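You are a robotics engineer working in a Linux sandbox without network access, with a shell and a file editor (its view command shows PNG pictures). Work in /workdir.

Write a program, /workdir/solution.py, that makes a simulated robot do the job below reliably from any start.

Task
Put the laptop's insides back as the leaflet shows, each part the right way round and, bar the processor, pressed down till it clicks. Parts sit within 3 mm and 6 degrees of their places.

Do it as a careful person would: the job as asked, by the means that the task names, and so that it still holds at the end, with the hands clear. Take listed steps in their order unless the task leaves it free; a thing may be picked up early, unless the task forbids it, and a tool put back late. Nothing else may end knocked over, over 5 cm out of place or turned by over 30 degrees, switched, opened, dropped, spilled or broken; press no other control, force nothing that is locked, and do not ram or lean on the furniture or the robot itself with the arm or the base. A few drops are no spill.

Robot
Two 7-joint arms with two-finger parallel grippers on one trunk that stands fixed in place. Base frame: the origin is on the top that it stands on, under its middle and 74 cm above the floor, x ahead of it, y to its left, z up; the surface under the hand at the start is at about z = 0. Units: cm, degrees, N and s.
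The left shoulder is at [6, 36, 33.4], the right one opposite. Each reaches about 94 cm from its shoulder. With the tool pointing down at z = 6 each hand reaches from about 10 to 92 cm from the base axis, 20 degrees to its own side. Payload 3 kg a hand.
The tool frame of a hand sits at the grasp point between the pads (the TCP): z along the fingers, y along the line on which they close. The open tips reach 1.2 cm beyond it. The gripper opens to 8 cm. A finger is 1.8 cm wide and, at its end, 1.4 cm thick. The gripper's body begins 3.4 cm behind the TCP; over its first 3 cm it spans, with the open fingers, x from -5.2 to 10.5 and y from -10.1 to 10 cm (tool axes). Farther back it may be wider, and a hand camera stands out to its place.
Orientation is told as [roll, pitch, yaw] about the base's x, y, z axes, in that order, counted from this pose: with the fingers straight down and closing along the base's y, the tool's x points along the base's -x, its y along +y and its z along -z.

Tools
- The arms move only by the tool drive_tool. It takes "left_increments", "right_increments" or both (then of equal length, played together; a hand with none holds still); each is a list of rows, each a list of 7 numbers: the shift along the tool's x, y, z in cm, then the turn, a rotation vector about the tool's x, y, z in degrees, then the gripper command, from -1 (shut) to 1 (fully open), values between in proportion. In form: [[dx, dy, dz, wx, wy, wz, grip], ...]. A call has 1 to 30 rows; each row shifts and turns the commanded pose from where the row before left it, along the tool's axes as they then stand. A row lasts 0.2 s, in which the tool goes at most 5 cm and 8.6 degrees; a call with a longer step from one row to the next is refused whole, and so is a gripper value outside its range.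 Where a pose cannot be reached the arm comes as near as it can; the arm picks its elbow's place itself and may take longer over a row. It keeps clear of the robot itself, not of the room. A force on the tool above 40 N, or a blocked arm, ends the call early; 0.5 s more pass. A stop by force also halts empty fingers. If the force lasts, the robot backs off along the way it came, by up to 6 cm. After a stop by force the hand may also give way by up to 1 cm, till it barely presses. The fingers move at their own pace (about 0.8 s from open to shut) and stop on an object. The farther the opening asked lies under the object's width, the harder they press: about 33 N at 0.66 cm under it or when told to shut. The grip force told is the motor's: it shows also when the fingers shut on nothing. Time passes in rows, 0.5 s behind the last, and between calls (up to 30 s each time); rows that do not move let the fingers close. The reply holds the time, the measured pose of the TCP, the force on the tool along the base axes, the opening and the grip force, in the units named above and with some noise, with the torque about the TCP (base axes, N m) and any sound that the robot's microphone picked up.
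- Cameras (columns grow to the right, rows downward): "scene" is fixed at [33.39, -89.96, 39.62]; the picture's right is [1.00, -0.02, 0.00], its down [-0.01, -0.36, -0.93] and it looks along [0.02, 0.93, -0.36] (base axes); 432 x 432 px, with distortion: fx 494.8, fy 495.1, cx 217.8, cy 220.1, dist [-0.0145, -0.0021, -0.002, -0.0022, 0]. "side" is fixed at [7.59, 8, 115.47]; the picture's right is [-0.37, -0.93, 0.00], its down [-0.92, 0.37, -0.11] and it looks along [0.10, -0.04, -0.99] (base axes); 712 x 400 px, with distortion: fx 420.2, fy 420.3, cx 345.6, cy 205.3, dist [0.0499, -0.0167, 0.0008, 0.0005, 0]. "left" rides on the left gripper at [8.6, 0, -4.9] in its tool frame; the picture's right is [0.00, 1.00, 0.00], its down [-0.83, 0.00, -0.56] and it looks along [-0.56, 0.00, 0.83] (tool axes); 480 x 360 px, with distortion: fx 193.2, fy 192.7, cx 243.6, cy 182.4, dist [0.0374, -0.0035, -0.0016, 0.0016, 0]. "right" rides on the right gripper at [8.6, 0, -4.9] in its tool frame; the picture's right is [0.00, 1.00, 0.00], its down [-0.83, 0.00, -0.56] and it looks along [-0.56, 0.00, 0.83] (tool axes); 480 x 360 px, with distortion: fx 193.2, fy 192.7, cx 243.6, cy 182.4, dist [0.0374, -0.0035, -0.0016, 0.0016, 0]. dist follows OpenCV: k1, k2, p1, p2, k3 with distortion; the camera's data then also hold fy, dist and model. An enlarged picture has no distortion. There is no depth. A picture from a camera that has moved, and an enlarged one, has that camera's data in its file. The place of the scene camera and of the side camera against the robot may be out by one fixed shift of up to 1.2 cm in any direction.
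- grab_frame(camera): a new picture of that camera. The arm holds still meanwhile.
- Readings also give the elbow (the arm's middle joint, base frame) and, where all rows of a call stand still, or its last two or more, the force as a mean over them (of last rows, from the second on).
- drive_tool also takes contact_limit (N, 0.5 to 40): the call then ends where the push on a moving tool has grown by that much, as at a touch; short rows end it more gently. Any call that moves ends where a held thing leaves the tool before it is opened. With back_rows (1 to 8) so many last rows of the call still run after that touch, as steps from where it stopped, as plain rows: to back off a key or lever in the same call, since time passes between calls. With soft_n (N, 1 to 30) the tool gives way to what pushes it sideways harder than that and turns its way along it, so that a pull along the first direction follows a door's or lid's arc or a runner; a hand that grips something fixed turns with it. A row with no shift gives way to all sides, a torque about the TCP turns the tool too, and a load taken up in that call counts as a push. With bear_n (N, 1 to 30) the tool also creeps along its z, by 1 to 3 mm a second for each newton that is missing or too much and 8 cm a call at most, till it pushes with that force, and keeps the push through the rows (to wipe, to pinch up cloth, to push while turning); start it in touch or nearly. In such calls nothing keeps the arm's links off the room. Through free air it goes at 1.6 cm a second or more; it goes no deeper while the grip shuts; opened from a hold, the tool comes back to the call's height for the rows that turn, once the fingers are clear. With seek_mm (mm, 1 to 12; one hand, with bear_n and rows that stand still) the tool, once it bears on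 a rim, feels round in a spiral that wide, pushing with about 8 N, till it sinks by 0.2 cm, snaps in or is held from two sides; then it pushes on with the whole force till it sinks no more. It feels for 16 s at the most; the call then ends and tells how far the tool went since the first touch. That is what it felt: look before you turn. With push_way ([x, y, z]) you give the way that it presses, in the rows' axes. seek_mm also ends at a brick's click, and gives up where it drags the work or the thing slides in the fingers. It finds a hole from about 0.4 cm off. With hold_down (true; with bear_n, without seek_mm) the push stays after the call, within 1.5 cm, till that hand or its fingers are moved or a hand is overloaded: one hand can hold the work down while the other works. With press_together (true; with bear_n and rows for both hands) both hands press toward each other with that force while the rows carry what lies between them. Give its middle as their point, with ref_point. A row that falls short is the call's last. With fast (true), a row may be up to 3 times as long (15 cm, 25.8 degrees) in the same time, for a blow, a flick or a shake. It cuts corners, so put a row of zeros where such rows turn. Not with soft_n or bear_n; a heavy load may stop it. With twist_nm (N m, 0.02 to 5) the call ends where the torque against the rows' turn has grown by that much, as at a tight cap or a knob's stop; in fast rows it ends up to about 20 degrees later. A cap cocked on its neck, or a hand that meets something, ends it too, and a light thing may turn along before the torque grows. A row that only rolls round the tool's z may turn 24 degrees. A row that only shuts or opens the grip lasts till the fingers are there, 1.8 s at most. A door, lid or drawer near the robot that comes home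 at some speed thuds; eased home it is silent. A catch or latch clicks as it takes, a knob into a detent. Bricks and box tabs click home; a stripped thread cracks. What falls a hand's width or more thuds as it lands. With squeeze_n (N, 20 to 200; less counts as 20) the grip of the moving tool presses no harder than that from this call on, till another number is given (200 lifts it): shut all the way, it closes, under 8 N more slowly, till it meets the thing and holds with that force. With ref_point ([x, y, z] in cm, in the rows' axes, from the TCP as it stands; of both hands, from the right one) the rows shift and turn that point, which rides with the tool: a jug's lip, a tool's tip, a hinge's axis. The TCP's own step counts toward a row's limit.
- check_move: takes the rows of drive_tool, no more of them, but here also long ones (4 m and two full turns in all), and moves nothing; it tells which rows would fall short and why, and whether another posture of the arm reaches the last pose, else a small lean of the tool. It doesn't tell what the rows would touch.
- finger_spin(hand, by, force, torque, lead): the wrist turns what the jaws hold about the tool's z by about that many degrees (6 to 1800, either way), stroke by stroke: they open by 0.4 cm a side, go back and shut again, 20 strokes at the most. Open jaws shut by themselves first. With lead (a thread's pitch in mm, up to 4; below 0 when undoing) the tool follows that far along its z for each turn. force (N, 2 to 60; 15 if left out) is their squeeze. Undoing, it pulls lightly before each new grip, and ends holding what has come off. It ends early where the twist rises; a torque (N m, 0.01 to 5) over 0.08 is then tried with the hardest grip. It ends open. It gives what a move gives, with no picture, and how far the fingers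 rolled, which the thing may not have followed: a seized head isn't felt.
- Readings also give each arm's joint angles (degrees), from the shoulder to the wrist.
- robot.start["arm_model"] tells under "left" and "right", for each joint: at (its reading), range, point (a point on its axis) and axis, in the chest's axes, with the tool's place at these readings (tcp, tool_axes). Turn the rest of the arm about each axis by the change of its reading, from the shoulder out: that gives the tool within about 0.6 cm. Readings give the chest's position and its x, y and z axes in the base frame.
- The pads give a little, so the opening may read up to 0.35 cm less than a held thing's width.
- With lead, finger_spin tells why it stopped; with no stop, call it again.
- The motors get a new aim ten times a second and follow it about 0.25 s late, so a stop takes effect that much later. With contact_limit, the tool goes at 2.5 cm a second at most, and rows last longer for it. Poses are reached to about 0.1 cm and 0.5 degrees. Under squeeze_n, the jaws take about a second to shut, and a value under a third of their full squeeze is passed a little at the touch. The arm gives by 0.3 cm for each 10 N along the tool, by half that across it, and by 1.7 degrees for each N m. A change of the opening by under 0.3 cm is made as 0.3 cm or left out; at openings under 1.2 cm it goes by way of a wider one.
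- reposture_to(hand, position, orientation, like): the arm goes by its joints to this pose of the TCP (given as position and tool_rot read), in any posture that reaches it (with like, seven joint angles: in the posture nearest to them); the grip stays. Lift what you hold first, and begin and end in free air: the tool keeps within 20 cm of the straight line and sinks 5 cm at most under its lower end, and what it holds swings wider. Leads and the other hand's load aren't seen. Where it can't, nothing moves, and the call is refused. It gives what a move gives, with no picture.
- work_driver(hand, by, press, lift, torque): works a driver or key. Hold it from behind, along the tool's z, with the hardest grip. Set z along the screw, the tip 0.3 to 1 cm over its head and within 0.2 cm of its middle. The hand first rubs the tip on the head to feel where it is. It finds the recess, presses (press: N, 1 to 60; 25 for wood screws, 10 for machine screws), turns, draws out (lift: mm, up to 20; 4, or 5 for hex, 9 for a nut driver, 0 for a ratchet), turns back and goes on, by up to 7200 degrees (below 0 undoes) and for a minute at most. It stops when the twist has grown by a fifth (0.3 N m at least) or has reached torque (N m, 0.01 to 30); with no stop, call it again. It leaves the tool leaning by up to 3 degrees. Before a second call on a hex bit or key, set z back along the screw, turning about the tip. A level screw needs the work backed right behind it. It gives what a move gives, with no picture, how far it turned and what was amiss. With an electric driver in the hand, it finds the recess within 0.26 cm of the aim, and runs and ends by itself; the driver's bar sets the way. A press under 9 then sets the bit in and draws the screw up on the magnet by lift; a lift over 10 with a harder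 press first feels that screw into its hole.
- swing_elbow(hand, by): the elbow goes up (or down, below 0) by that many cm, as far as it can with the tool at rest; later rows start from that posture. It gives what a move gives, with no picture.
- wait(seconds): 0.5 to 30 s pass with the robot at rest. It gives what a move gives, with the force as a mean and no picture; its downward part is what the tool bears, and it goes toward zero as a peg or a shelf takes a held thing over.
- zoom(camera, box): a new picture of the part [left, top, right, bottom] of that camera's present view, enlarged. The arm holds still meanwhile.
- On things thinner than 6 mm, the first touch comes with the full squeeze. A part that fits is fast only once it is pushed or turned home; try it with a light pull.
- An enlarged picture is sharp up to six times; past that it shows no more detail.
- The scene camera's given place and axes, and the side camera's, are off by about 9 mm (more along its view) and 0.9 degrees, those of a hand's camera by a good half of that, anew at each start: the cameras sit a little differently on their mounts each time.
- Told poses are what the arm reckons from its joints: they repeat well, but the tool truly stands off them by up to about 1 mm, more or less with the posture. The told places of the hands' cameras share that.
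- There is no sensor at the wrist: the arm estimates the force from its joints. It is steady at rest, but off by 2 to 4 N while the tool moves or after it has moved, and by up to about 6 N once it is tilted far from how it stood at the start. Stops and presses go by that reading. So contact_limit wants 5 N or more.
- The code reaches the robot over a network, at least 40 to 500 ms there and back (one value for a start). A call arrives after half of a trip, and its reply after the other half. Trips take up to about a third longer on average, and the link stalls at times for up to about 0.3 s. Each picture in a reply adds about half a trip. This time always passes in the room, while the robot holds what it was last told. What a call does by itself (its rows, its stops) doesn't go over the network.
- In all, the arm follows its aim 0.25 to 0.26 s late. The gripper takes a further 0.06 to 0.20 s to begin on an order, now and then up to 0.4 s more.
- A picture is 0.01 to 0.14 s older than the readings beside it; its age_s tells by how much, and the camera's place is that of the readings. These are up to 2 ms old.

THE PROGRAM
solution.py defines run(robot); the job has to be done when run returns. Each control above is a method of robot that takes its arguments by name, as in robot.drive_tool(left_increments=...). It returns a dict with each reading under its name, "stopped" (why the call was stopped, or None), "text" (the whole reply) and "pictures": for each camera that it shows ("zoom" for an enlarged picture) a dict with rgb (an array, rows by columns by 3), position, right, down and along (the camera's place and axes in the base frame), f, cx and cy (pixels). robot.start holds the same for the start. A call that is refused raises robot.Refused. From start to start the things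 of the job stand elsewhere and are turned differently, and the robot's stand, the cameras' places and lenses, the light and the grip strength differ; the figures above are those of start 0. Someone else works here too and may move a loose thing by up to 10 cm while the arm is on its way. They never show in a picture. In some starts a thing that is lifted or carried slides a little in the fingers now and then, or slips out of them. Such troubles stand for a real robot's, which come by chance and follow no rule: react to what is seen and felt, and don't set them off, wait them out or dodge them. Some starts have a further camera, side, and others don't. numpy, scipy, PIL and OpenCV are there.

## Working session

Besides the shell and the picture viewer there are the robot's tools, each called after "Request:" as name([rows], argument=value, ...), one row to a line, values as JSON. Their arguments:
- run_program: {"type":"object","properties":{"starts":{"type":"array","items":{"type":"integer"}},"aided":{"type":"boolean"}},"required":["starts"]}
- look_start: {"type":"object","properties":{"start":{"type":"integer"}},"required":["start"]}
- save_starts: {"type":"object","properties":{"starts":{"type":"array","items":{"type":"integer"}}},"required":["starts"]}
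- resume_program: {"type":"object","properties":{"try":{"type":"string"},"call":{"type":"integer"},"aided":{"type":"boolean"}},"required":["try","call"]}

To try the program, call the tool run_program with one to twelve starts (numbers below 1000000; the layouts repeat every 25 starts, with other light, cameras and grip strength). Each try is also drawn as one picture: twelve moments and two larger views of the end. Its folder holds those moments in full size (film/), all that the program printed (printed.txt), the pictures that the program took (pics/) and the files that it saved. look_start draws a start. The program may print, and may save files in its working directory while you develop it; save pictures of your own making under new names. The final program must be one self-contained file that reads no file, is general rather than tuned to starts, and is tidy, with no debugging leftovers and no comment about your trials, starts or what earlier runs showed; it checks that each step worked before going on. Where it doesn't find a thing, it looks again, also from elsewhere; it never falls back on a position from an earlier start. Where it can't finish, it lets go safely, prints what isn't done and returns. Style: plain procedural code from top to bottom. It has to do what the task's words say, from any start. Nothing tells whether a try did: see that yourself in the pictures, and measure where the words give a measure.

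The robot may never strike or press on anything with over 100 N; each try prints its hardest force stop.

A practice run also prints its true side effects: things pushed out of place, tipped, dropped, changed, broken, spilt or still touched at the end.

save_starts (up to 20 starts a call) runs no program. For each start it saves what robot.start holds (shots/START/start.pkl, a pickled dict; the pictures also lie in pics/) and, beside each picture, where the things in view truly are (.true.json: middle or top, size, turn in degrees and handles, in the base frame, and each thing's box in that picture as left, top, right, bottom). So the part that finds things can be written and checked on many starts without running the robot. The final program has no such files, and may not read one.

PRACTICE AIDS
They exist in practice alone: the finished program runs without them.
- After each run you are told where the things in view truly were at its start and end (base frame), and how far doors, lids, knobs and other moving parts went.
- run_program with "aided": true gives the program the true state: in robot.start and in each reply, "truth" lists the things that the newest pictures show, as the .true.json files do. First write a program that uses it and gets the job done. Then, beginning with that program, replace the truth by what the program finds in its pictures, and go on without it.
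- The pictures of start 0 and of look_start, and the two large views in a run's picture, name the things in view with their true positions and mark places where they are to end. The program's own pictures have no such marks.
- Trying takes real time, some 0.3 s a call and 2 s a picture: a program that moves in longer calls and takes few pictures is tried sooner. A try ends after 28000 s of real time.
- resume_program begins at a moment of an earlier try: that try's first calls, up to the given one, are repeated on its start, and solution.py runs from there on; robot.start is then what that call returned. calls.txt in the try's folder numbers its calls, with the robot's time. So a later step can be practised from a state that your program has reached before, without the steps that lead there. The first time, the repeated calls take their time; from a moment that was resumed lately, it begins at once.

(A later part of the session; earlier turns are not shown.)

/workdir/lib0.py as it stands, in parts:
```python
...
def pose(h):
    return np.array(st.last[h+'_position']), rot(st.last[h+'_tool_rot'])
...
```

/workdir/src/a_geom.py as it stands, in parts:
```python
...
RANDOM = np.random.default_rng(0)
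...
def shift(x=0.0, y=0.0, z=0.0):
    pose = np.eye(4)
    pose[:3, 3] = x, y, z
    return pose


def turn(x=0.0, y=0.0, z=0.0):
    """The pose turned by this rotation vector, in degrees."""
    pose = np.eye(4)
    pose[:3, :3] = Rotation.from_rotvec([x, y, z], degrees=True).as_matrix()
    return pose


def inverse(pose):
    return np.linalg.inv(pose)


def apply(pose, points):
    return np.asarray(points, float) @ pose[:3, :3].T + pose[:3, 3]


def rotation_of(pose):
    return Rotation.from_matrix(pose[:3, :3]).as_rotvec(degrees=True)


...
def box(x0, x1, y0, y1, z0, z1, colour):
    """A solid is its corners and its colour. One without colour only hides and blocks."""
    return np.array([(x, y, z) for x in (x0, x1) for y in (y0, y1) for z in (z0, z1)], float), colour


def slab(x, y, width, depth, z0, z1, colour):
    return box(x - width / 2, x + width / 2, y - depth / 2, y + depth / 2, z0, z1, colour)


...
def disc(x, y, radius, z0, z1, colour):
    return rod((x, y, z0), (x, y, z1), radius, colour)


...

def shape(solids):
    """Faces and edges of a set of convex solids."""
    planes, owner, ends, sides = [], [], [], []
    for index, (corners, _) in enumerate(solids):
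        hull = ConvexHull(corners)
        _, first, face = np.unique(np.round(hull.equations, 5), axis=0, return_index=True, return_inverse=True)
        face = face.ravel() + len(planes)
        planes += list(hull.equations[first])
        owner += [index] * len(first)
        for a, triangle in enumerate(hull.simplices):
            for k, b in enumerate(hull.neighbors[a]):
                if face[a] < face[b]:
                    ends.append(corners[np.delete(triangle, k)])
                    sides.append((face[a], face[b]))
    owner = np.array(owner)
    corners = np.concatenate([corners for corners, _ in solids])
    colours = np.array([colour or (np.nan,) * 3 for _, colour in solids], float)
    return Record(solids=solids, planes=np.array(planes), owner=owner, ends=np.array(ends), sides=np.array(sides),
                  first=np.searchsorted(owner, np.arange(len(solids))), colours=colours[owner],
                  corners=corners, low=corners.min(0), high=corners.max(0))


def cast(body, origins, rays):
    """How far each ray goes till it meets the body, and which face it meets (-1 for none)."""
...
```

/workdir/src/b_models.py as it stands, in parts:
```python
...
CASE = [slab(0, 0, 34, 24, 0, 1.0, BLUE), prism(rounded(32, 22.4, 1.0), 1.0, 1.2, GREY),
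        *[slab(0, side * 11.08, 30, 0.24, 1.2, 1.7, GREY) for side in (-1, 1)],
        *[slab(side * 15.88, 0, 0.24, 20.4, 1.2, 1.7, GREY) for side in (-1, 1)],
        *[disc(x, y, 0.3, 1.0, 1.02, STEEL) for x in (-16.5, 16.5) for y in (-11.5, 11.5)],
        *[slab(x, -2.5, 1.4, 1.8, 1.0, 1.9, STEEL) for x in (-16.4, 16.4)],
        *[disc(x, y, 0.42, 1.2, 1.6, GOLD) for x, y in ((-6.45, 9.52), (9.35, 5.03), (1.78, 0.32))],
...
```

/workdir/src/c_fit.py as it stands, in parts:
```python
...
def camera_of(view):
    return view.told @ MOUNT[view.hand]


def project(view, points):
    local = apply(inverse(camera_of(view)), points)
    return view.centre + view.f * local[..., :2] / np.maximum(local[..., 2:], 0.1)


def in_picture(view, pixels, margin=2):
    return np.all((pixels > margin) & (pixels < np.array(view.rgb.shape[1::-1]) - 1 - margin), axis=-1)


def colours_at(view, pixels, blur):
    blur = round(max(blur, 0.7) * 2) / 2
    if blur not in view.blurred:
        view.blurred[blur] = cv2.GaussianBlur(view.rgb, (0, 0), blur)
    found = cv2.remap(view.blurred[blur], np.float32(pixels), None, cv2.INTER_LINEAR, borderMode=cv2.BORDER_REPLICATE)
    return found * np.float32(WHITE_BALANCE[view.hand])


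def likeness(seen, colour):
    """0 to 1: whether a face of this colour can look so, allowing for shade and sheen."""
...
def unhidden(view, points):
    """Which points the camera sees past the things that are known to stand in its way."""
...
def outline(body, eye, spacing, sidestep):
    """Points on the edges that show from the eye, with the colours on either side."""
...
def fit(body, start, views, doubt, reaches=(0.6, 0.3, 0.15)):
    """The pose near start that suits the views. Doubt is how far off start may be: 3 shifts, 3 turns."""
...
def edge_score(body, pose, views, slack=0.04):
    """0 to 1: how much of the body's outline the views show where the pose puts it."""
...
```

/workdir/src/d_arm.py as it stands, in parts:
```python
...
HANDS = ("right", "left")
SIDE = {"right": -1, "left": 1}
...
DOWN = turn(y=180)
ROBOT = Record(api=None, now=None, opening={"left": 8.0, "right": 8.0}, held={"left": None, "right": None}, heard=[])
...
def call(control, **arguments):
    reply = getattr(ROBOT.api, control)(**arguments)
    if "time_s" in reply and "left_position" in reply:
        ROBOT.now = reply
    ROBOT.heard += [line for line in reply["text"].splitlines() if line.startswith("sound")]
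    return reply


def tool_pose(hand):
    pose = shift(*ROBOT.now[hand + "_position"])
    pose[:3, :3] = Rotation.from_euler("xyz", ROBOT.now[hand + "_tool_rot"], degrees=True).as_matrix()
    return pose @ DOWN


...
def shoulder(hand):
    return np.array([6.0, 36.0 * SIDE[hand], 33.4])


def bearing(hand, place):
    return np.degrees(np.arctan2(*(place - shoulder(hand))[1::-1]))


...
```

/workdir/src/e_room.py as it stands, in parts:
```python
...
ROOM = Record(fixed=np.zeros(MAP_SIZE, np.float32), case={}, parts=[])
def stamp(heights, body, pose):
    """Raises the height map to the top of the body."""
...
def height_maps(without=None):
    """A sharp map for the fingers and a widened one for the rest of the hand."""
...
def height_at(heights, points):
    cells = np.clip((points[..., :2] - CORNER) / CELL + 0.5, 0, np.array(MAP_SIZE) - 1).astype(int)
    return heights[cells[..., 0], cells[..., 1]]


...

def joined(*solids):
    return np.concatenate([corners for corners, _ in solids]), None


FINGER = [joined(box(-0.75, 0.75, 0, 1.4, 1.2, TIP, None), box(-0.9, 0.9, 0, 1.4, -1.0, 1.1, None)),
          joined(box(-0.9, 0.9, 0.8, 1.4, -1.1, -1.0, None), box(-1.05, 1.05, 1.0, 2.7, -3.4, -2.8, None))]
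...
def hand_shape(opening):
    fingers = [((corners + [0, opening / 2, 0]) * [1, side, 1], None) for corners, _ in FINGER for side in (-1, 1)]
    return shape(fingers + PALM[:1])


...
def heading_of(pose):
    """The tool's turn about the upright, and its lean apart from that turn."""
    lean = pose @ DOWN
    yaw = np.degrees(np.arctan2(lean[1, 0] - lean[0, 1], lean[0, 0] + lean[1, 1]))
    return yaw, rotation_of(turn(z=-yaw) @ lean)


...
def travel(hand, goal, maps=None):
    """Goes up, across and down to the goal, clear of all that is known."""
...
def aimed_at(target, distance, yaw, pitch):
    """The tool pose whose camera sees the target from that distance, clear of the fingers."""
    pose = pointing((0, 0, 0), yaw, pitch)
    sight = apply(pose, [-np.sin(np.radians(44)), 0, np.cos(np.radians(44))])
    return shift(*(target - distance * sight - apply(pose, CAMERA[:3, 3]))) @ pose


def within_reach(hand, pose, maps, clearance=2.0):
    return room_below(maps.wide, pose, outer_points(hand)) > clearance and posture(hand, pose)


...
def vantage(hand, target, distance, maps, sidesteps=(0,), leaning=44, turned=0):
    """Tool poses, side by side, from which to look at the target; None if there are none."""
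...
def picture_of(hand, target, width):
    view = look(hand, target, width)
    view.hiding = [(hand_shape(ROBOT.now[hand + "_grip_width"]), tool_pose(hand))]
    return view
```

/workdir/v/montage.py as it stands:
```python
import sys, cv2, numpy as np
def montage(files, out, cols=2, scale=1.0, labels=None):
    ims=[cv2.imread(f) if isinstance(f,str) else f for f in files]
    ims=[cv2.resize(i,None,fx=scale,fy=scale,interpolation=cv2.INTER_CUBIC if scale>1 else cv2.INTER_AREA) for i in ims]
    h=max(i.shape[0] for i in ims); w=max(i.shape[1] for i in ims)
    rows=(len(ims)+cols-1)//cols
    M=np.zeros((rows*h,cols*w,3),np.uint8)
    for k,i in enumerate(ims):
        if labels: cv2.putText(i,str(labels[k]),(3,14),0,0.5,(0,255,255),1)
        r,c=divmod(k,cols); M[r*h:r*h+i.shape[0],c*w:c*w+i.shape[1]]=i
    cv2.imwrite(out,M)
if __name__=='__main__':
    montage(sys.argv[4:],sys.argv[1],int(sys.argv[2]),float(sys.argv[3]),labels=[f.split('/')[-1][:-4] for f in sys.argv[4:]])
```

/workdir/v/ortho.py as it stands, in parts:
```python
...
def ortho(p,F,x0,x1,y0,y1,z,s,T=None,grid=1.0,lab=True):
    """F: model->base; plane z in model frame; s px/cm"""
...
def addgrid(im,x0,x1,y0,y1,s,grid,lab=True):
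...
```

```bash
cd /workdir; cat > src/f_find.py <<'E'
# ---------------------------------------------------------------- searching pictures for shapes

def from_above(view, level, cell, window):
    """The view laid flat on a level, within the window (x0, x1, y0, y1)."""
    xs, ys = np.arange(window[0], window[1], cell), np.arange(window[2], window[3], cell)
    points = np.stack(np.meshgrid(xs, ys, [level], indexing="ij"), -1)[:, :, 0]
    pixels = project(view, points)
    pixel = np.linalg.norm(points.mean((0, 1)) - camera_of(view)[:3, 3]) / view.f
    return Record(rgb=colours_at(view, pixels, 0.4 * cell / pixel), seen=in_picture(view, pixels), cell=cell,
                  origin=points[0, 0], layers={})


MARGIN = 60


def layer(flat, key):
    """How well each spot shows an edge of one of eight directions, or a colour."""
    if key not in flat.layers:
        if isinstance(key, tuple):
            response = cv2.blur(likeness(flat.rgb, np.float32(key)), (2, 2))
        else:
            if "slope" not in flat.layers:
                level = np.log(flat.rgb + 25)
                slope = np.sum((cv2.Sobel(level, -1, 0, 1) + 1j * cv2.Sobel(level, -1, 1, 0)) ** 2, axis=-1) / 16
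                flat.layers["slope"] = slope / (np.abs(slope) + 0.1 ** 2)
            slope = flat.layers["slope"]
            response = np.maximum(np.real(slope * np.exp(-1j * key * np.pi / 4)), 0) ** 3 / (np.abs(slope) ** 2 + 1e-6)
            response = cv2.dilate(np.float32(response), np.ones((3, 3)))
            response = response - 0.5 * cv2.blur(response, (11, 11))
        flat.layers[key] = np.pad(np.float32(np.where(flat.seen, response, 0.25)), MARGIN, constant_values=0.25)
    return flat.layers[key]


def pattern_of(body, rest, cell):
    """Edge points and colour spots of the body, as it looks from above when it lies in the rest pose."""
    eye = apply(inverse(rest), [0, 0, 200.0])
    edges = outline(body, eye, cell, cell / 2)
    chosen = np.searchsorted(np.cumsum(edges.weight), np.linspace(0, edges.weight.sum(), 58)[1:-1])
    along = edges.along[chosen] @ rest[:3, :3].T
    corners = apply(rest, body.corners)
    spots = np.c_[RANDOM.uniform(corners.min(0)[:2], corners.max(0)[:2], (600, 2)), np.zeros(600)]
    faces = cast(body, eye, apply(inverse(rest), spots) - eye)[1]
    colours = np.nan_to_num(np.where(faces[:, None] >= 0, body.colours[faces], 0))
    patches = [(tuple(colour), spots[np.all(colours == colour, axis=1)]) for colour in np.unique(colours, axis=0) if colour.any()]
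    patches = [(colour, found[:int(np.sqrt(len(found)))]) for colour, found in patches if len(found) > 8]
    return Record(points=apply(rest, edges.points[chosen]), normals=np.arctan2(along[:, 1], along[:, 0]) + np.pi / 2,
                  patches=patches, radius=np.linalg.norm(corners[:, :2], axis=1).max(), rest=rest)


def likely_poses(flat, pattern, period, count):
    """The best places and turns for the pattern in the flattened view, with their scores."""
    rows, columns = flat.seen.shape
    best, best_yaw = np.zeros((rows, columns), np.float32), np.zeros((rows, columns))
    spots = sum(len(found) for _, found in pattern.patches)
    for yaw in np.linspace(0, period, int(period / min(12, np.degrees(2.2 * flat.cell / pattern.radius))) + 1, endpoint=False):
        directions = np.round((pattern.normals + np.radians(yaw)) * 8 / np.pi).astype(int) % 8
        groups = [zip(map(int, directions), apply(turn(z=yaw), pattern.points)),
                  [(colour, point) for colour, found in pattern.patches for point in apply(turn(z=yaw), found)]]
        sums = np.zeros((2, rows, columns), np.float32)
        for total, group in zip(sums, groups):
            for key, point in group:
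                i, j = MARGIN + round(point[0] / flat.cell), MARGIN + round(point[1] / flat.cell)
                total += layer(flat, key)[i:i + rows, j:j + columns]
        score = np.maximum(sums[0], 0) / len(directions) * (sums[1] / spots) ** 2
        best_yaw[score > best] = yaw
        best = np.maximum(best, score)
    peaks = np.argwhere(flat.seen & (best == cv2.dilate(best, np.ones((9, 9)))))
    peaks = sorted(map(tuple, peaks), key=lambda peak: -best[peak])[:count]
    return [(float(best[peak]), shift(*(flat.origin[:2] + flat.cell * np.array(peak))) @ turn(z=best_yaw[peak]) @ pattern.rest)
            for peak in peaks]
E
cat > src/x_collect.py <<'E'
import pickle
_log=open('log.txt','w')
def print(*a): _log.write(' '.join(map(str,a))+'\n'); _log.flush()
np.set_printoptions(precision=2,suppress=True,linewidth=170)
def pack(v): return dict(rgb=np.uint8(v.rgb),told=v.told,hand=v.hand,f=v.f,centre=v.centre,tool=tool_pose(v.hand),w=ROBOT.now[v.hand+'_grip_width'])
def run(robot):
    ROBOT.api=robot; ROBOT.now=robot.start
    out={'survey':[],'calib':[],'close':[],'truth':{}}
    try: collect(robot,out)
    finally: pickle.dump(out,open('data.pkl','wb'))
def collect(robot,out):
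    T={(t['name'],tuple(t['centre'])):t for t in robot.start['truth']}
    for h in HANDS: stamp(ROOM.fixed,shape([disc(*shoulder(h)[:2],9.5,0,45,None)]),np.eye(4))
    stamp(ROOM.fixed,shape([box(-8,8,-6,6,0,8,None),disc(0,0,4,0,120,None)]),np.eye(4))
    stamp(ROOM.fixed,shape([box(8,60,-60,60,0,3,None)]),np.eye(4))
    h='right'; use(h)
    c=np.array([36,-8,1.])
    travel(h,aimed_at(c,42,0,40)); v=picture_of(h,c,80); out['first']=pack(v)
    case=shape(CASE)
    flat=from_above(v,1.2,0.4,(15,60,-45,30))
    cands=likely_poses(flat,pattern_of(case,np.eye(4),0.4),360,2); print([(s,p[:3,3],heading_of(p@DOWN)[0]) for s,p in cands])
    p=fit(case,cands[0][1],[v],[.5,.5,.5,1,1,1],(1.5,1.0,0.5)); out['case']=p
    print(p[:3,3],rotation_of(p),edge_score(case,p,[v],0.1))
    F=shift(*p[:2,3])@turn(z=-90)
    stamp(ROOM.fixed,shape([joined(box(-24,24,17,34,0,.1,None),box(-24,24,26,34,25,26,None))]),F)
    stamp(ROOM.fixed,shape([joined(box(40,90,17,34,0,.1,None),box(40,90,26,34,25,26,None))]),F)
    maps=height_maps()
    for h in HANDS:
        use(h)
        for yaw,pitch,off in [(-80,44,(0,0)),(0,20,(0,0)),(0,62,(0,0)),(80,44,(0,0)),(160,44,(0,0)),(160,15,(0,0))]:
            c=apply(F,[0,0,1.2]); g=aimed_at(c,22,bearing(h,c)-SIDE[h]*yaw,pitch)
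            if not within_reach(h,g,maps): print('skip',h,yaw,pitch); continue
            travel(h,g,maps)
            for x,y in ((-8,-5),(8,-5),(-8,5),(8,5)): out['calib'].append(pack(picture_of(h,apply(F,[x,y,1.2]),20)))
        print('calib',h,ROBOT.now['time_s'])
        ys=(6,-16,-38,-60) if h=='right' else (28,50)
        for i,y in enumerate(ys):
            for x in (10,27,44,60)[::1 if i%2 else -1]:
                c=np.array([x,y,1.]); c[2]=1
                if height_at(maps.plain,c)>20: c[0]+=8 if x<30 else -8
                ps=vantage(h,c,30,maps)
                if not ps: print('no vantage',c); continue
                try: travel(h,ps[0],maps)
                except Trouble as e: print(e); continue
                out['survey'].append(pack(picture_of(h,c,34)))
        print('survey',h,ROBOT.now['time_s'])
        for t in call('grab_frame',camera='scene')['truth']:
            if not any(t['name']==k[0] and np.linalg.norm(np.subtract(t['centre'],k[1]))<0.5 for k in T): T[(t['name'],tuple(t['centre']))]=t
        for t in sorted(T.values(),key=lambda t:t['centre'][1]):
            c=np.array(t['centre'])
            if (c[1]>8)!=(h=='left'): continue
            size=max(t['size']); d=13+0.5*size
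            ps=vantage(h,c,d,maps,(-.3*d,.3*d))
            if not ps: print('no vantage',t['name'],c); continue
            vs=[]
            for g in ps:
                try: travel(h,g,maps)
                except Trouble as e: print(t['name'],e); continue
                vs.append(pack(picture_of(h,c,size*1.3+5)))
            now=[u for u in call('zoom',camera=h,box=[0,0,480,360])['truth'] if u['name']==t['name']]
            now=min(now,key=lambda u:np.linalg.norm(u['centre']-c)) if now else t
            out['close'].append((now,vs))
        print('close',h,ROBOT.now['time_s'])
    out['truth']=list(T.values())
E
v/build collect
```

```text
(no output)
```

Request:
run_program(starts=[0,6], aided=true)

```text
start 0: the program ran to its end; ended at 155 s after 167 calls; force stops 0; side effects: none; picture: runs/023_start0/film.png
truly, at the start (base frame, cm): processor middle [22.9, -0.1, 0.8], turned -69.0 degrees; main board middle [55.4, 33.0, 1.4], turned -177.0 degrees; cooling fan middle [24.3, 43.0, 1.2], turned 67.0 degrees; hard drive middle [12.0, 21.6, 0.4], turned -71.0 degrees; flat battery middle [46.4, -33.1, 1.1], turned 103.0 degrees; speaker middle [37.6, -19.4, 0.8], turned -97.0 degrees; speaker middle [38.9, -22.7, 1.4], turned -90.0 degrees; lid hinge middle [29.0, -22.0, 0.8], turned 137.0 degrees; lid hinge middle [39.0, -44.3, 0.6], turned -171.0 degrees; power jack middle [42.0, 20.9, 1.6], turned -178.0 degrees; port board middle [33.3, -31.7, 1.3], turned -97.0 degrees; memory stick middle [24.6, -20.0, 1.0], turned -90.0 degrees; memory stick middle [24.6, -30.2, 1.0], turned -90.0 degrees; radio card middle [31.4, -25.0, 1.0], turned -90.0 degrees; coin cell middle [34.8, -36.7, 0.4], turned -94.0 degrees; heat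 sink middle [36.2, 52.3, 1.0], turned -142.0 degrees
truly, at the end (base frame, cm): processor middle [22.9, -0.1, 0.8], turned -69.0 degrees; main board middle [55.4, 33.0, 1.4], turned -177.0 degrees; cooling fan middle [24.3, 43.0, 1.2], turned 67.0 degrees; hard drive middle [12.0, 21.6, 0.4], turned -71.0 degrees; flat battery middle [46.4, -33.1, 1.1], turned 103.0 degrees; speaker middle [37.6, -19.4, 0.8], turned -97.0 degrees; speaker middle [38.9, -22.7, 1.4], turned -90.0 degrees; lid hinge middle [29.0, -22.0, 0.8], turned 137.0 degrees; lid hinge middle [39.0, -44.3, 0.6], turned -171.0 degrees; power jack middle [42.0, 20.9, 1.6], turned -178.0 degrees; port board middle [33.3, -31.7, 1.3], turned -97.0 degrees; memory stick middle [24.6, -20.0, 1.0], turned -90.0 degrees; memory stick middle [24.6, -30.2, 1.0], turned -90.0 degrees; radio card middle [31.4, -25.0, 1.0], turned -90.0 degrees; coin cell middle [34.8, -36.7, 0.4], turned -94.0 degrees; heat sink middle [36.2, 52.3, 1.0], turned -142.0 degrees

start 6: the program ran to its end; ended at 188 s after 154 calls; force stops 0; side effects: pressed on flush door leaf with the arm or base; picture: runs/023_start6/film.png
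truly, at the start (base frame, cm): processor middle [22.6, -23.1, 0.8], turned -50.0 degrees; main board middle [48.7, 16.3, 1.7], turned 134.0 degrees; cooling fan middle [24.4, 16.1, 1.4], turned 175.0 degrees; hard drive middle [14.2, -17.3, 0.4], turned -109.0 degrees; flat battery middle [58.6, -46.7, 0.5], turned 96.0 degrees; speaker middle [37.3, -39.2, 1.0], turned -86.0 degrees; speaker middle [38.9, -42.7, 1.4], turned -90.0 degrees; lid hinge middle [50.8, -20.9, 0.6], turned 28.0 degrees; lid hinge middle [8.9, -51.3, 0.6], turned -13.0 degrees; power jack middle [25.1, 23.2, 0.8], turned 85.0 degrees; port board middle [31.4, -51.5, 1.3], turned -90.0 degrees; memory stick middle [24.6, -40.0, 1.0], turned -90.0 degrees; memory stick middle [24.6, -50.2, 1.0], turned -90.0 degrees; radio card middle [37.7, -49.1, 1.0], turned -115.0 degrees; coin cell middle [28.1, -57.0, 0.4], turned -92.0 degrees; heat sink middle [16.8, 6.9, 1.1], turned 16.0 degrees
truly, at the end (base frame, cm): processor middle [22.6, -23.1, 0.8], turned -50.0 degrees; main board middle [48.7, 16.3, 1.7], turned 134.0 degrees; cooling fan middle [24.4, 16.1, 1.4], turned 175.0 degrees; hard drive middle [14.2, -17.3, 0.4], turned -109.0 degrees; flat battery middle [58.6, -46.7, 0.5], turned 96.0 degrees; speaker middle [37.3, -39.2, 1.0], turned -86.0 degrees; speaker middle [38.9, -42.7, 1.4], turned -90.0 degrees; lid hinge middle [50.8, -20.9, 0.6], turned 28.0 degrees; lid hinge middle [8.9, -51.3, 0.6], turned -13.0 degrees; power jack middle [25.1, 23.2, 0.8], turned 85.0 degrees; port board middle [31.4, -51.5, 1.3], turned -90.0 degrees; memory stick middle [24.6, -40.0, 1.0], turned -90.0 degrees; memory stick middle [24.6, -50.2, 1.0], turned -90.0 degrees; radio card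 middle [37.7, -49.1, 1.0], turned -115.0 degrees; coin cell middle [28.1, -57.0, 0.4], turned -92.0 degrees; heat sink middle [16.8, 6.9, 1.1], turned 16.0 degrees
```

```bash
cd /workdir; cat runs/023*/log.txt | cut -c1-300
```

```text
[(0.4095066785812378, array([37. ,  4.2,  0. ]), np.float64(-89.39597315436242)), (0.1810024529695511, array([37.4, -0.6,  0. ]), np.float64(-89.39597315436242))]
[36.9   4.08  0.51] [  0.7    0.21 -90.  ] 0.4945176294082638
skip right 0 62
skip right 160 44
calib right 16.4
no vantage [60.  6.  1.]
no vantage [ 60. -60.   1.]
survey right 54.3
no vantage lid hinge [ 39.  -44.3   0.6]
no vantage coin cell [ 34.8 -36.7   0.4]
close right 81.2
skip left 0 62
skip left 160 44
calib left 102.8
the left hand did not get to [64. 33. 20.]: stopped in row 30 (left hand): the arm was blocked (hand on something outside); the commanded pose is now the measured one
the left hand did not get to [63. 51. 22.]: stopped in row 4 (left hand): the arm was blocked (hand on something outside); the commanded pose is now the measured one
survey left 129.3
close left 154.2
[(0.3876239061355591, array([ 36.2, -15.8,   0. ]), np.float64(-91.81208053691273)), (0.20868191123008728, array([ 43.8, -10.6,   0. ]), np.float64(-173.95973154362417))]
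[ 36.3  -15.95  -0.55] [  0.15  -0.14 -89.7 ] 0.5779842796140782
skip right 0 62
skip right 160 44
calib right 24.0
no vantage [ 60. -16.   1.]
survey right 74.8
no vantage coin cell [ 28.1 -57.    0.4]
no vantage lid hinge [  8.9 -51.3   0.6]
no vantage flat battery [ 58.6 -46.7   0.5]
no vantage lid hinge [ 50.8 -20.9   0.6]
close right 116.5
skip left 0 62
calib left 147.0
the left hand did not get to [63. 28. 22.]: stopped in row 30 (left hand): the arm was blocked (hand on something outside); the commanded pose is now the measured one
the left hand did not get to [63. 51. 22.]: stopped in row 5 (left hand): the arm was blocked (hand on something outside); the commanded pose is now the measured one
survey left 173.6
no vantage power jack [25.1 23.2  0.8]
close left 187.5
```

```bash
cd /workdir; python3 - <<'E'
import sys; sys.path.insert(0,'v')
from montage import montage
montage([f'shots/{n}/pics/000_scene.png' for n in (0,1,6,8,13,21)],'pics/m1.png',3,1.2)
E
cat > /tmp/t.py <<'E'
exec(open('/workdir/v/dev.py').read())
def unpack(d):
    v=Record(rgb=np.float32(d['rgb']),told=d['told'],hand=d['hand'],f=d['f'],centre=d['centre'],blurred={},hiding=[(hand_shape(d['w']),d['tool'])],tool=d['tool']); return v
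D=pickle.load(open('runs/023_start6/data.pkl','rb'))
acc=np.zeros((900,1600,3),'u1'); best=np.full((900,1600),1e9)
F=shift(0,0,0)@turn(z=-90)
X,Y=np.meshgrid(-70+(np.arange(1600)+.5)/10,85-(np.arange(900)+.5)/10)
for d in D['survey']:
    v=unpack(d)
    im,ok=O.ortho(dict(rgb=d['rgb'],f=v.f,cx=v.centre[0],cy=v.centre[1]),F,-70,90,-5,85,0.3,10,T=camera_of(v),grid=0)
    e=apply(inverse(F),v.told[:3,3]); dd=np.hypot(X-e[0],Y-e[1]); m=ok&(dd<best); acc[m]=im[m]; best[m]=dd[m]
cv2.imwrite('pics/m2.png',O.addgrid(acc,-70,90,-5,85,10,10))
E
python3 /tmp/t.py; python3 - <<'E'
s=open('/workdir/v/dev.py').read()
s+='''
def unpack(d):
    return Record(rgb=np.float32(d['rgb']),told=d['told'],hand=d['hand'],f=d['f'],centre=d['centre'],blurred={},hiding=[(hand_shape(d['w']),d['tool'])],tool=d['tool'])
'''
open('/workdir/v/dev.py','w').write(s)
E
```

```text
(no output)
```

View /workdir/pics/m1.png

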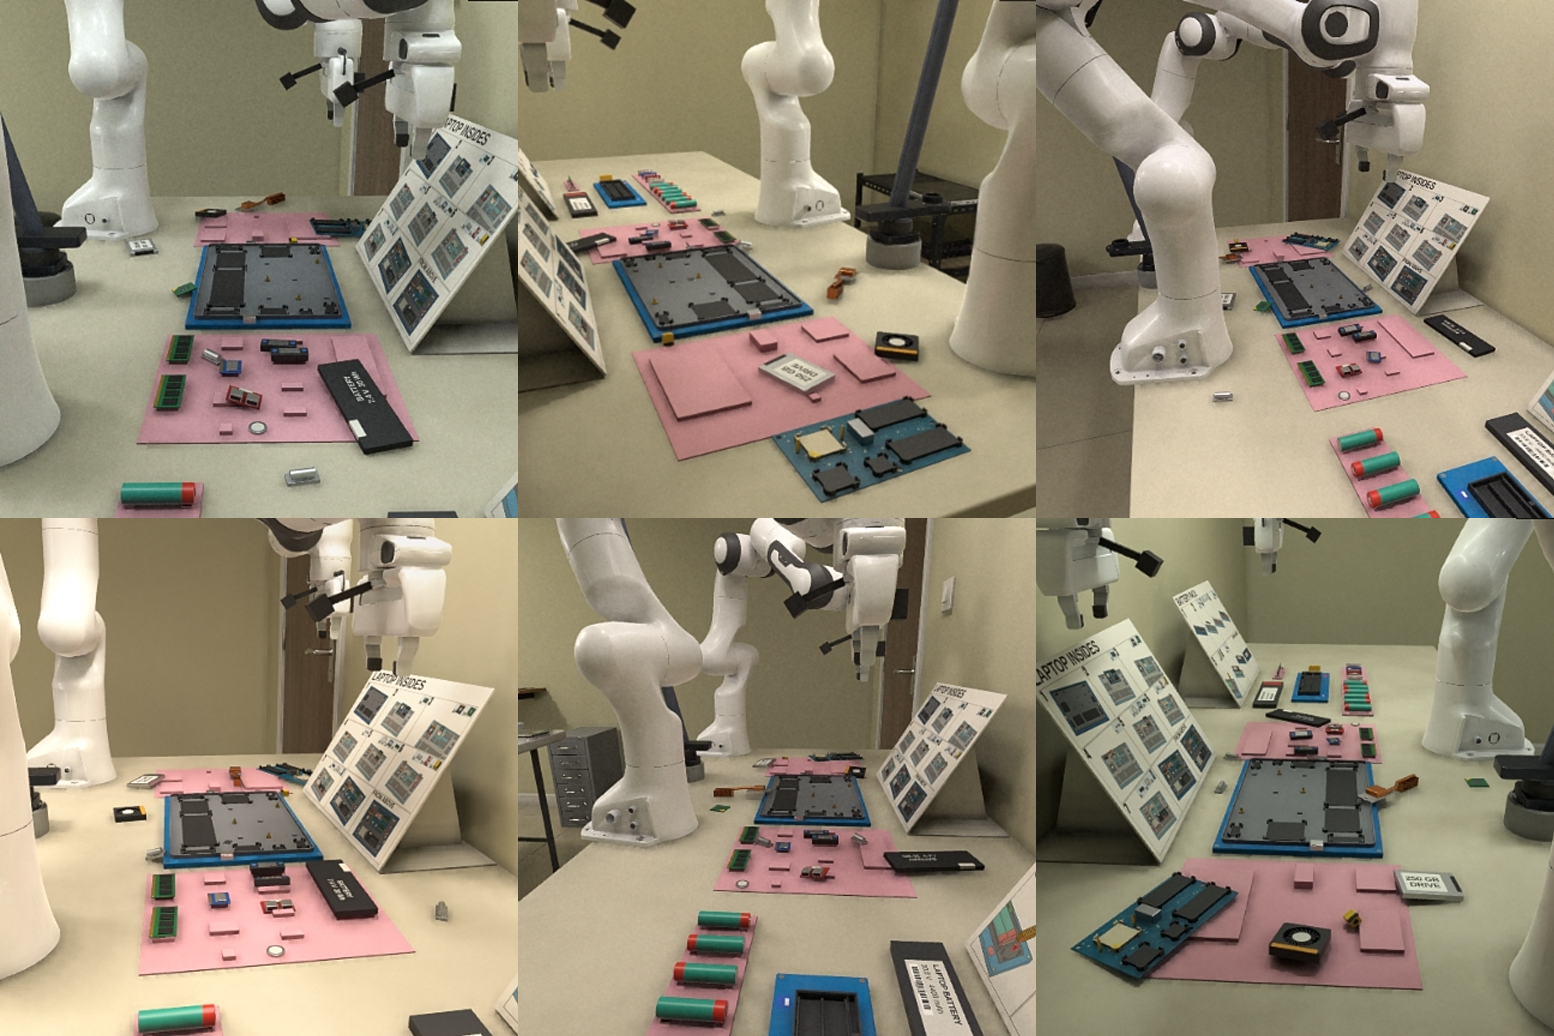

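View /workdir/pics/m2.png

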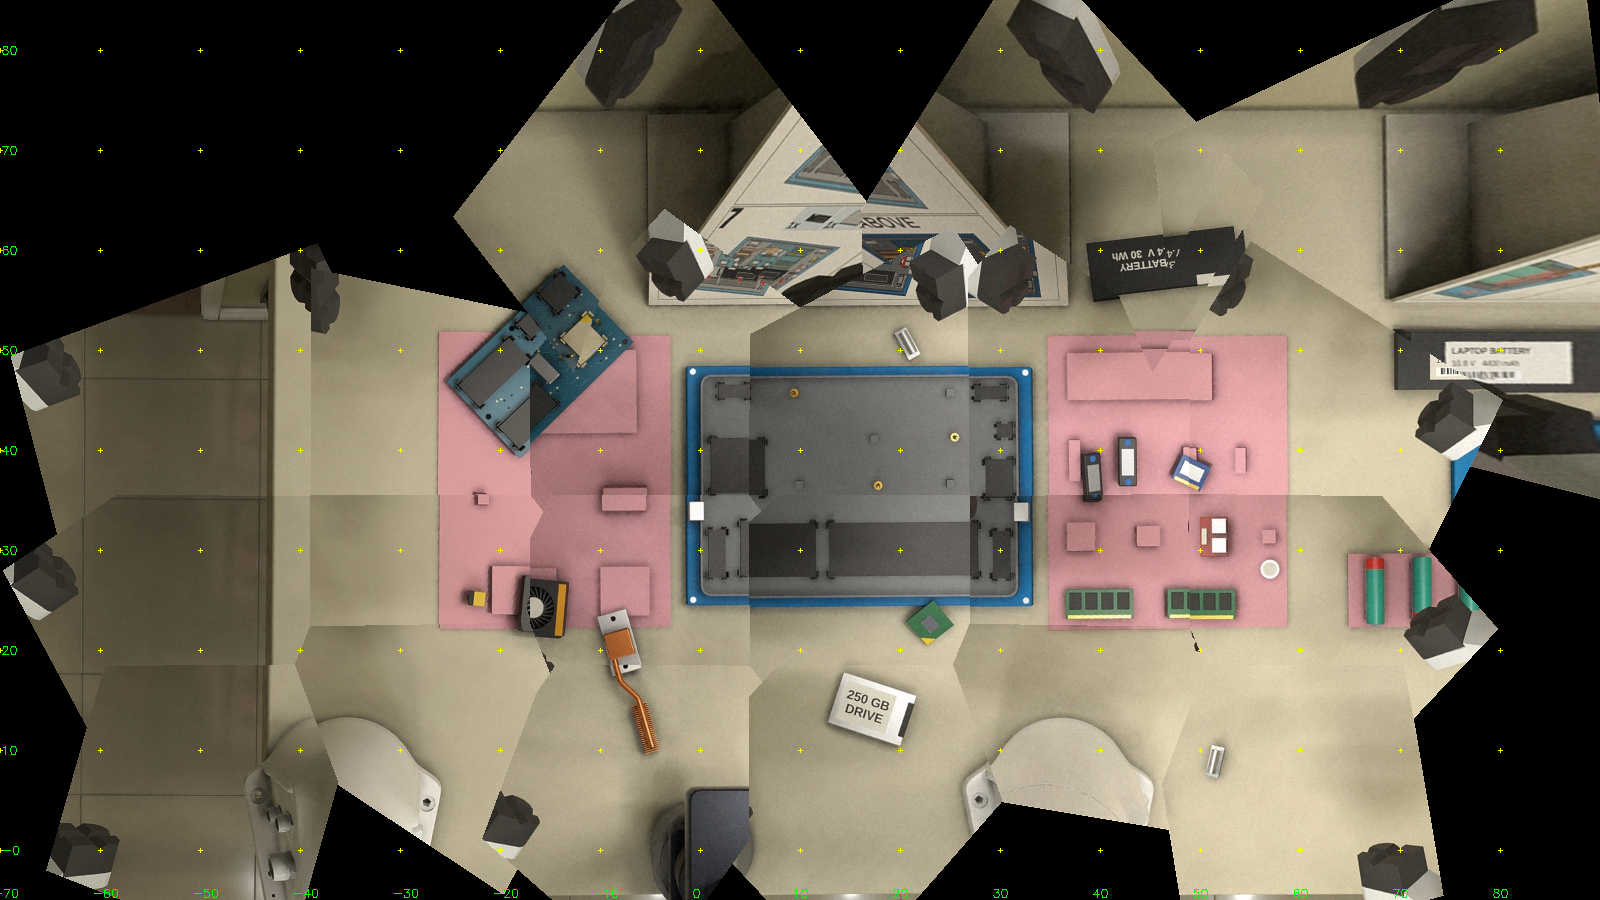

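```bash
cd /workdir; cat >> src/b_models.py <<'E'
PINK = (200, 145, 150)
MATS = [box(-42.1, -18.95, -14.2, 15.4, 0, 0.2, PINK), box(18.85, 42.75, -14.2, 15.4, 0, 0.2, PINK),
        *[slab(x, y, width, depth, 0.2, top, PINK) for x, y, width, depth, top in (
            (-29.5, 9.5, 14.4, 8.3, 0.8), (-23.5, -1.3, 4.4, 2.2, 1.6), (-37.8, -1.15, 1.1, 1.1, 0.8),
            (-33.6, -10.5, 6.4, 4.7, 0.8), (-23.5, -10.5, 4.9, 4.9, 0.8), (28.05, 10.95, 14.4, 4.7, 0.8),
            (21.5, 2.6, 1.1, 4.1, 0.8), (26.8, 2.6, 1.1, 4.1, 0.8), (33.05, 2.7, 1.1, 2.5, 0.8),
            (38.1, 2.7, 1.1, 2.5, 0.8), (22.15, -5.0, 2.8, 2.8, 0.8), (28.85, -5.0, 2.3, 2.0, 0.8),
            (35.55, -5.0, 2.1, 3.3, 0.8), (41.0, -5.05, 1.3, 1.3, 0.8), (23.9, -11.7, 6.1, 2.3, 0.8),
            (34.1, -11.7, 6.1, 2.3, 0.8))]]
SURROUNDINGS = [joined(box(-21.2, 21.2, 17.9, 38, 0, 0.4, None), box(-21.2, 21.2, 33, 38, 25, 26, None)),  # leaflet
                joined(box(52.5, 85, 18, 38, 0, 0.4, None), box(52.5, 85, 33, 38, 25, 26, None)),  # the other kit
                box(48.6, 85, -14.3, -6.5, 0, 2.4, None), box(53.3, 85, 9.3, 16, 0, 2.4, None), box(59, 85, -7, 10, 0, 4, None),
                box(-100, 100, 37, 60, 0, 150, None)]  # wall
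ROBOT_BODY = [*[disc(6, y, 7.6, 0, 45, None) for y in (-36, 36)], *[box(-10, 7.5, y - 9.6, y + 9.6, 0, 2, None) for y in (-36, 36)],
              *[box(-10, 5, y - 8, y + 8, 0, 14, None) for y in (-36, 36)], box(-10, 7, -6.5, 6.5, 0, 12, None), disc(0, 0, 5, 0, 120, None)]
E
python3 - <<'E'
import re
s=open('src/e_room.py').read()
j='''def joined(*solids):
    return np.concatenate([corners for corners, _ in solids]), None


'''
s=s.replace(j,''); open('src/e_room.py','w').write(s)
s=open('src/a_geom.py').read()
s=s.replace('def shape(solids):',j+'def shape(solids):'); open('src/a_geom.py','w').write(s)
s=open('src/f_find.py').read()
s=s.replace('seen=in_picture(view, pixels), cell=cell,\n                  origin','seen=seen, cell=cell,\n                  origin')
s=s.replace("    return Record(rgb=colours_at","    seen = unhidden(view, points.reshape(-1, 3)).reshape(points.shape[:2])\n    return Record(rgb=colours_at")
open('src/f_find.py','w').write(s)
s=open('src/x_collect.py').read()
a=s.index("    for h in HANDS: stamp"); b=s.index("    h='right'; use")
s=s[:a]+"    stamp(ROOM.fixed,shape(ROBOT_BODY),np.eye(4))\n"+s[b:]
a=s.index("    stamp(ROOM.fixed,shape([joined(box(-24"); b=s.index("    maps=height_maps()")
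s=s[:a]+"    stamp(ROOM.fixed,shape(CASE+MATS+SURROUNDINGS),F)\n"+s[b:]
s=s.replace("[(-80,44,(0,0)),(0,20,(0,0)),(0,62,(0,0)),(80,44,(0,0)),(160,44,(0,0)),(160,15,(0,0))]","[(-80,44,0),(-80,15,0),(0,20,0),(0,44,0),(80,44,0),(80,20,0),(170,30,0),(170,5,0)]")
s=s.replace("c[0]+=8 if x<30 else -8","c[0]+=8 if x<30 else -8\n                if height_at(maps.plain,c)>4: c[0]=52")
s=s.replace("out['close'].append((now,vs))","out['close'].append((now,vs))").replace("ps=vantage(h,c,d,maps,(-.3*d,.3*d))","ps=vantage(h,c,d,maps,(-.3*d,.3*d)) or vantage(h,c,d+5,maps,(-.3*d,.3*d))")
open('src/x_collect.py','w').write(s)
E
v/build collect
```

```text
(no output)
```

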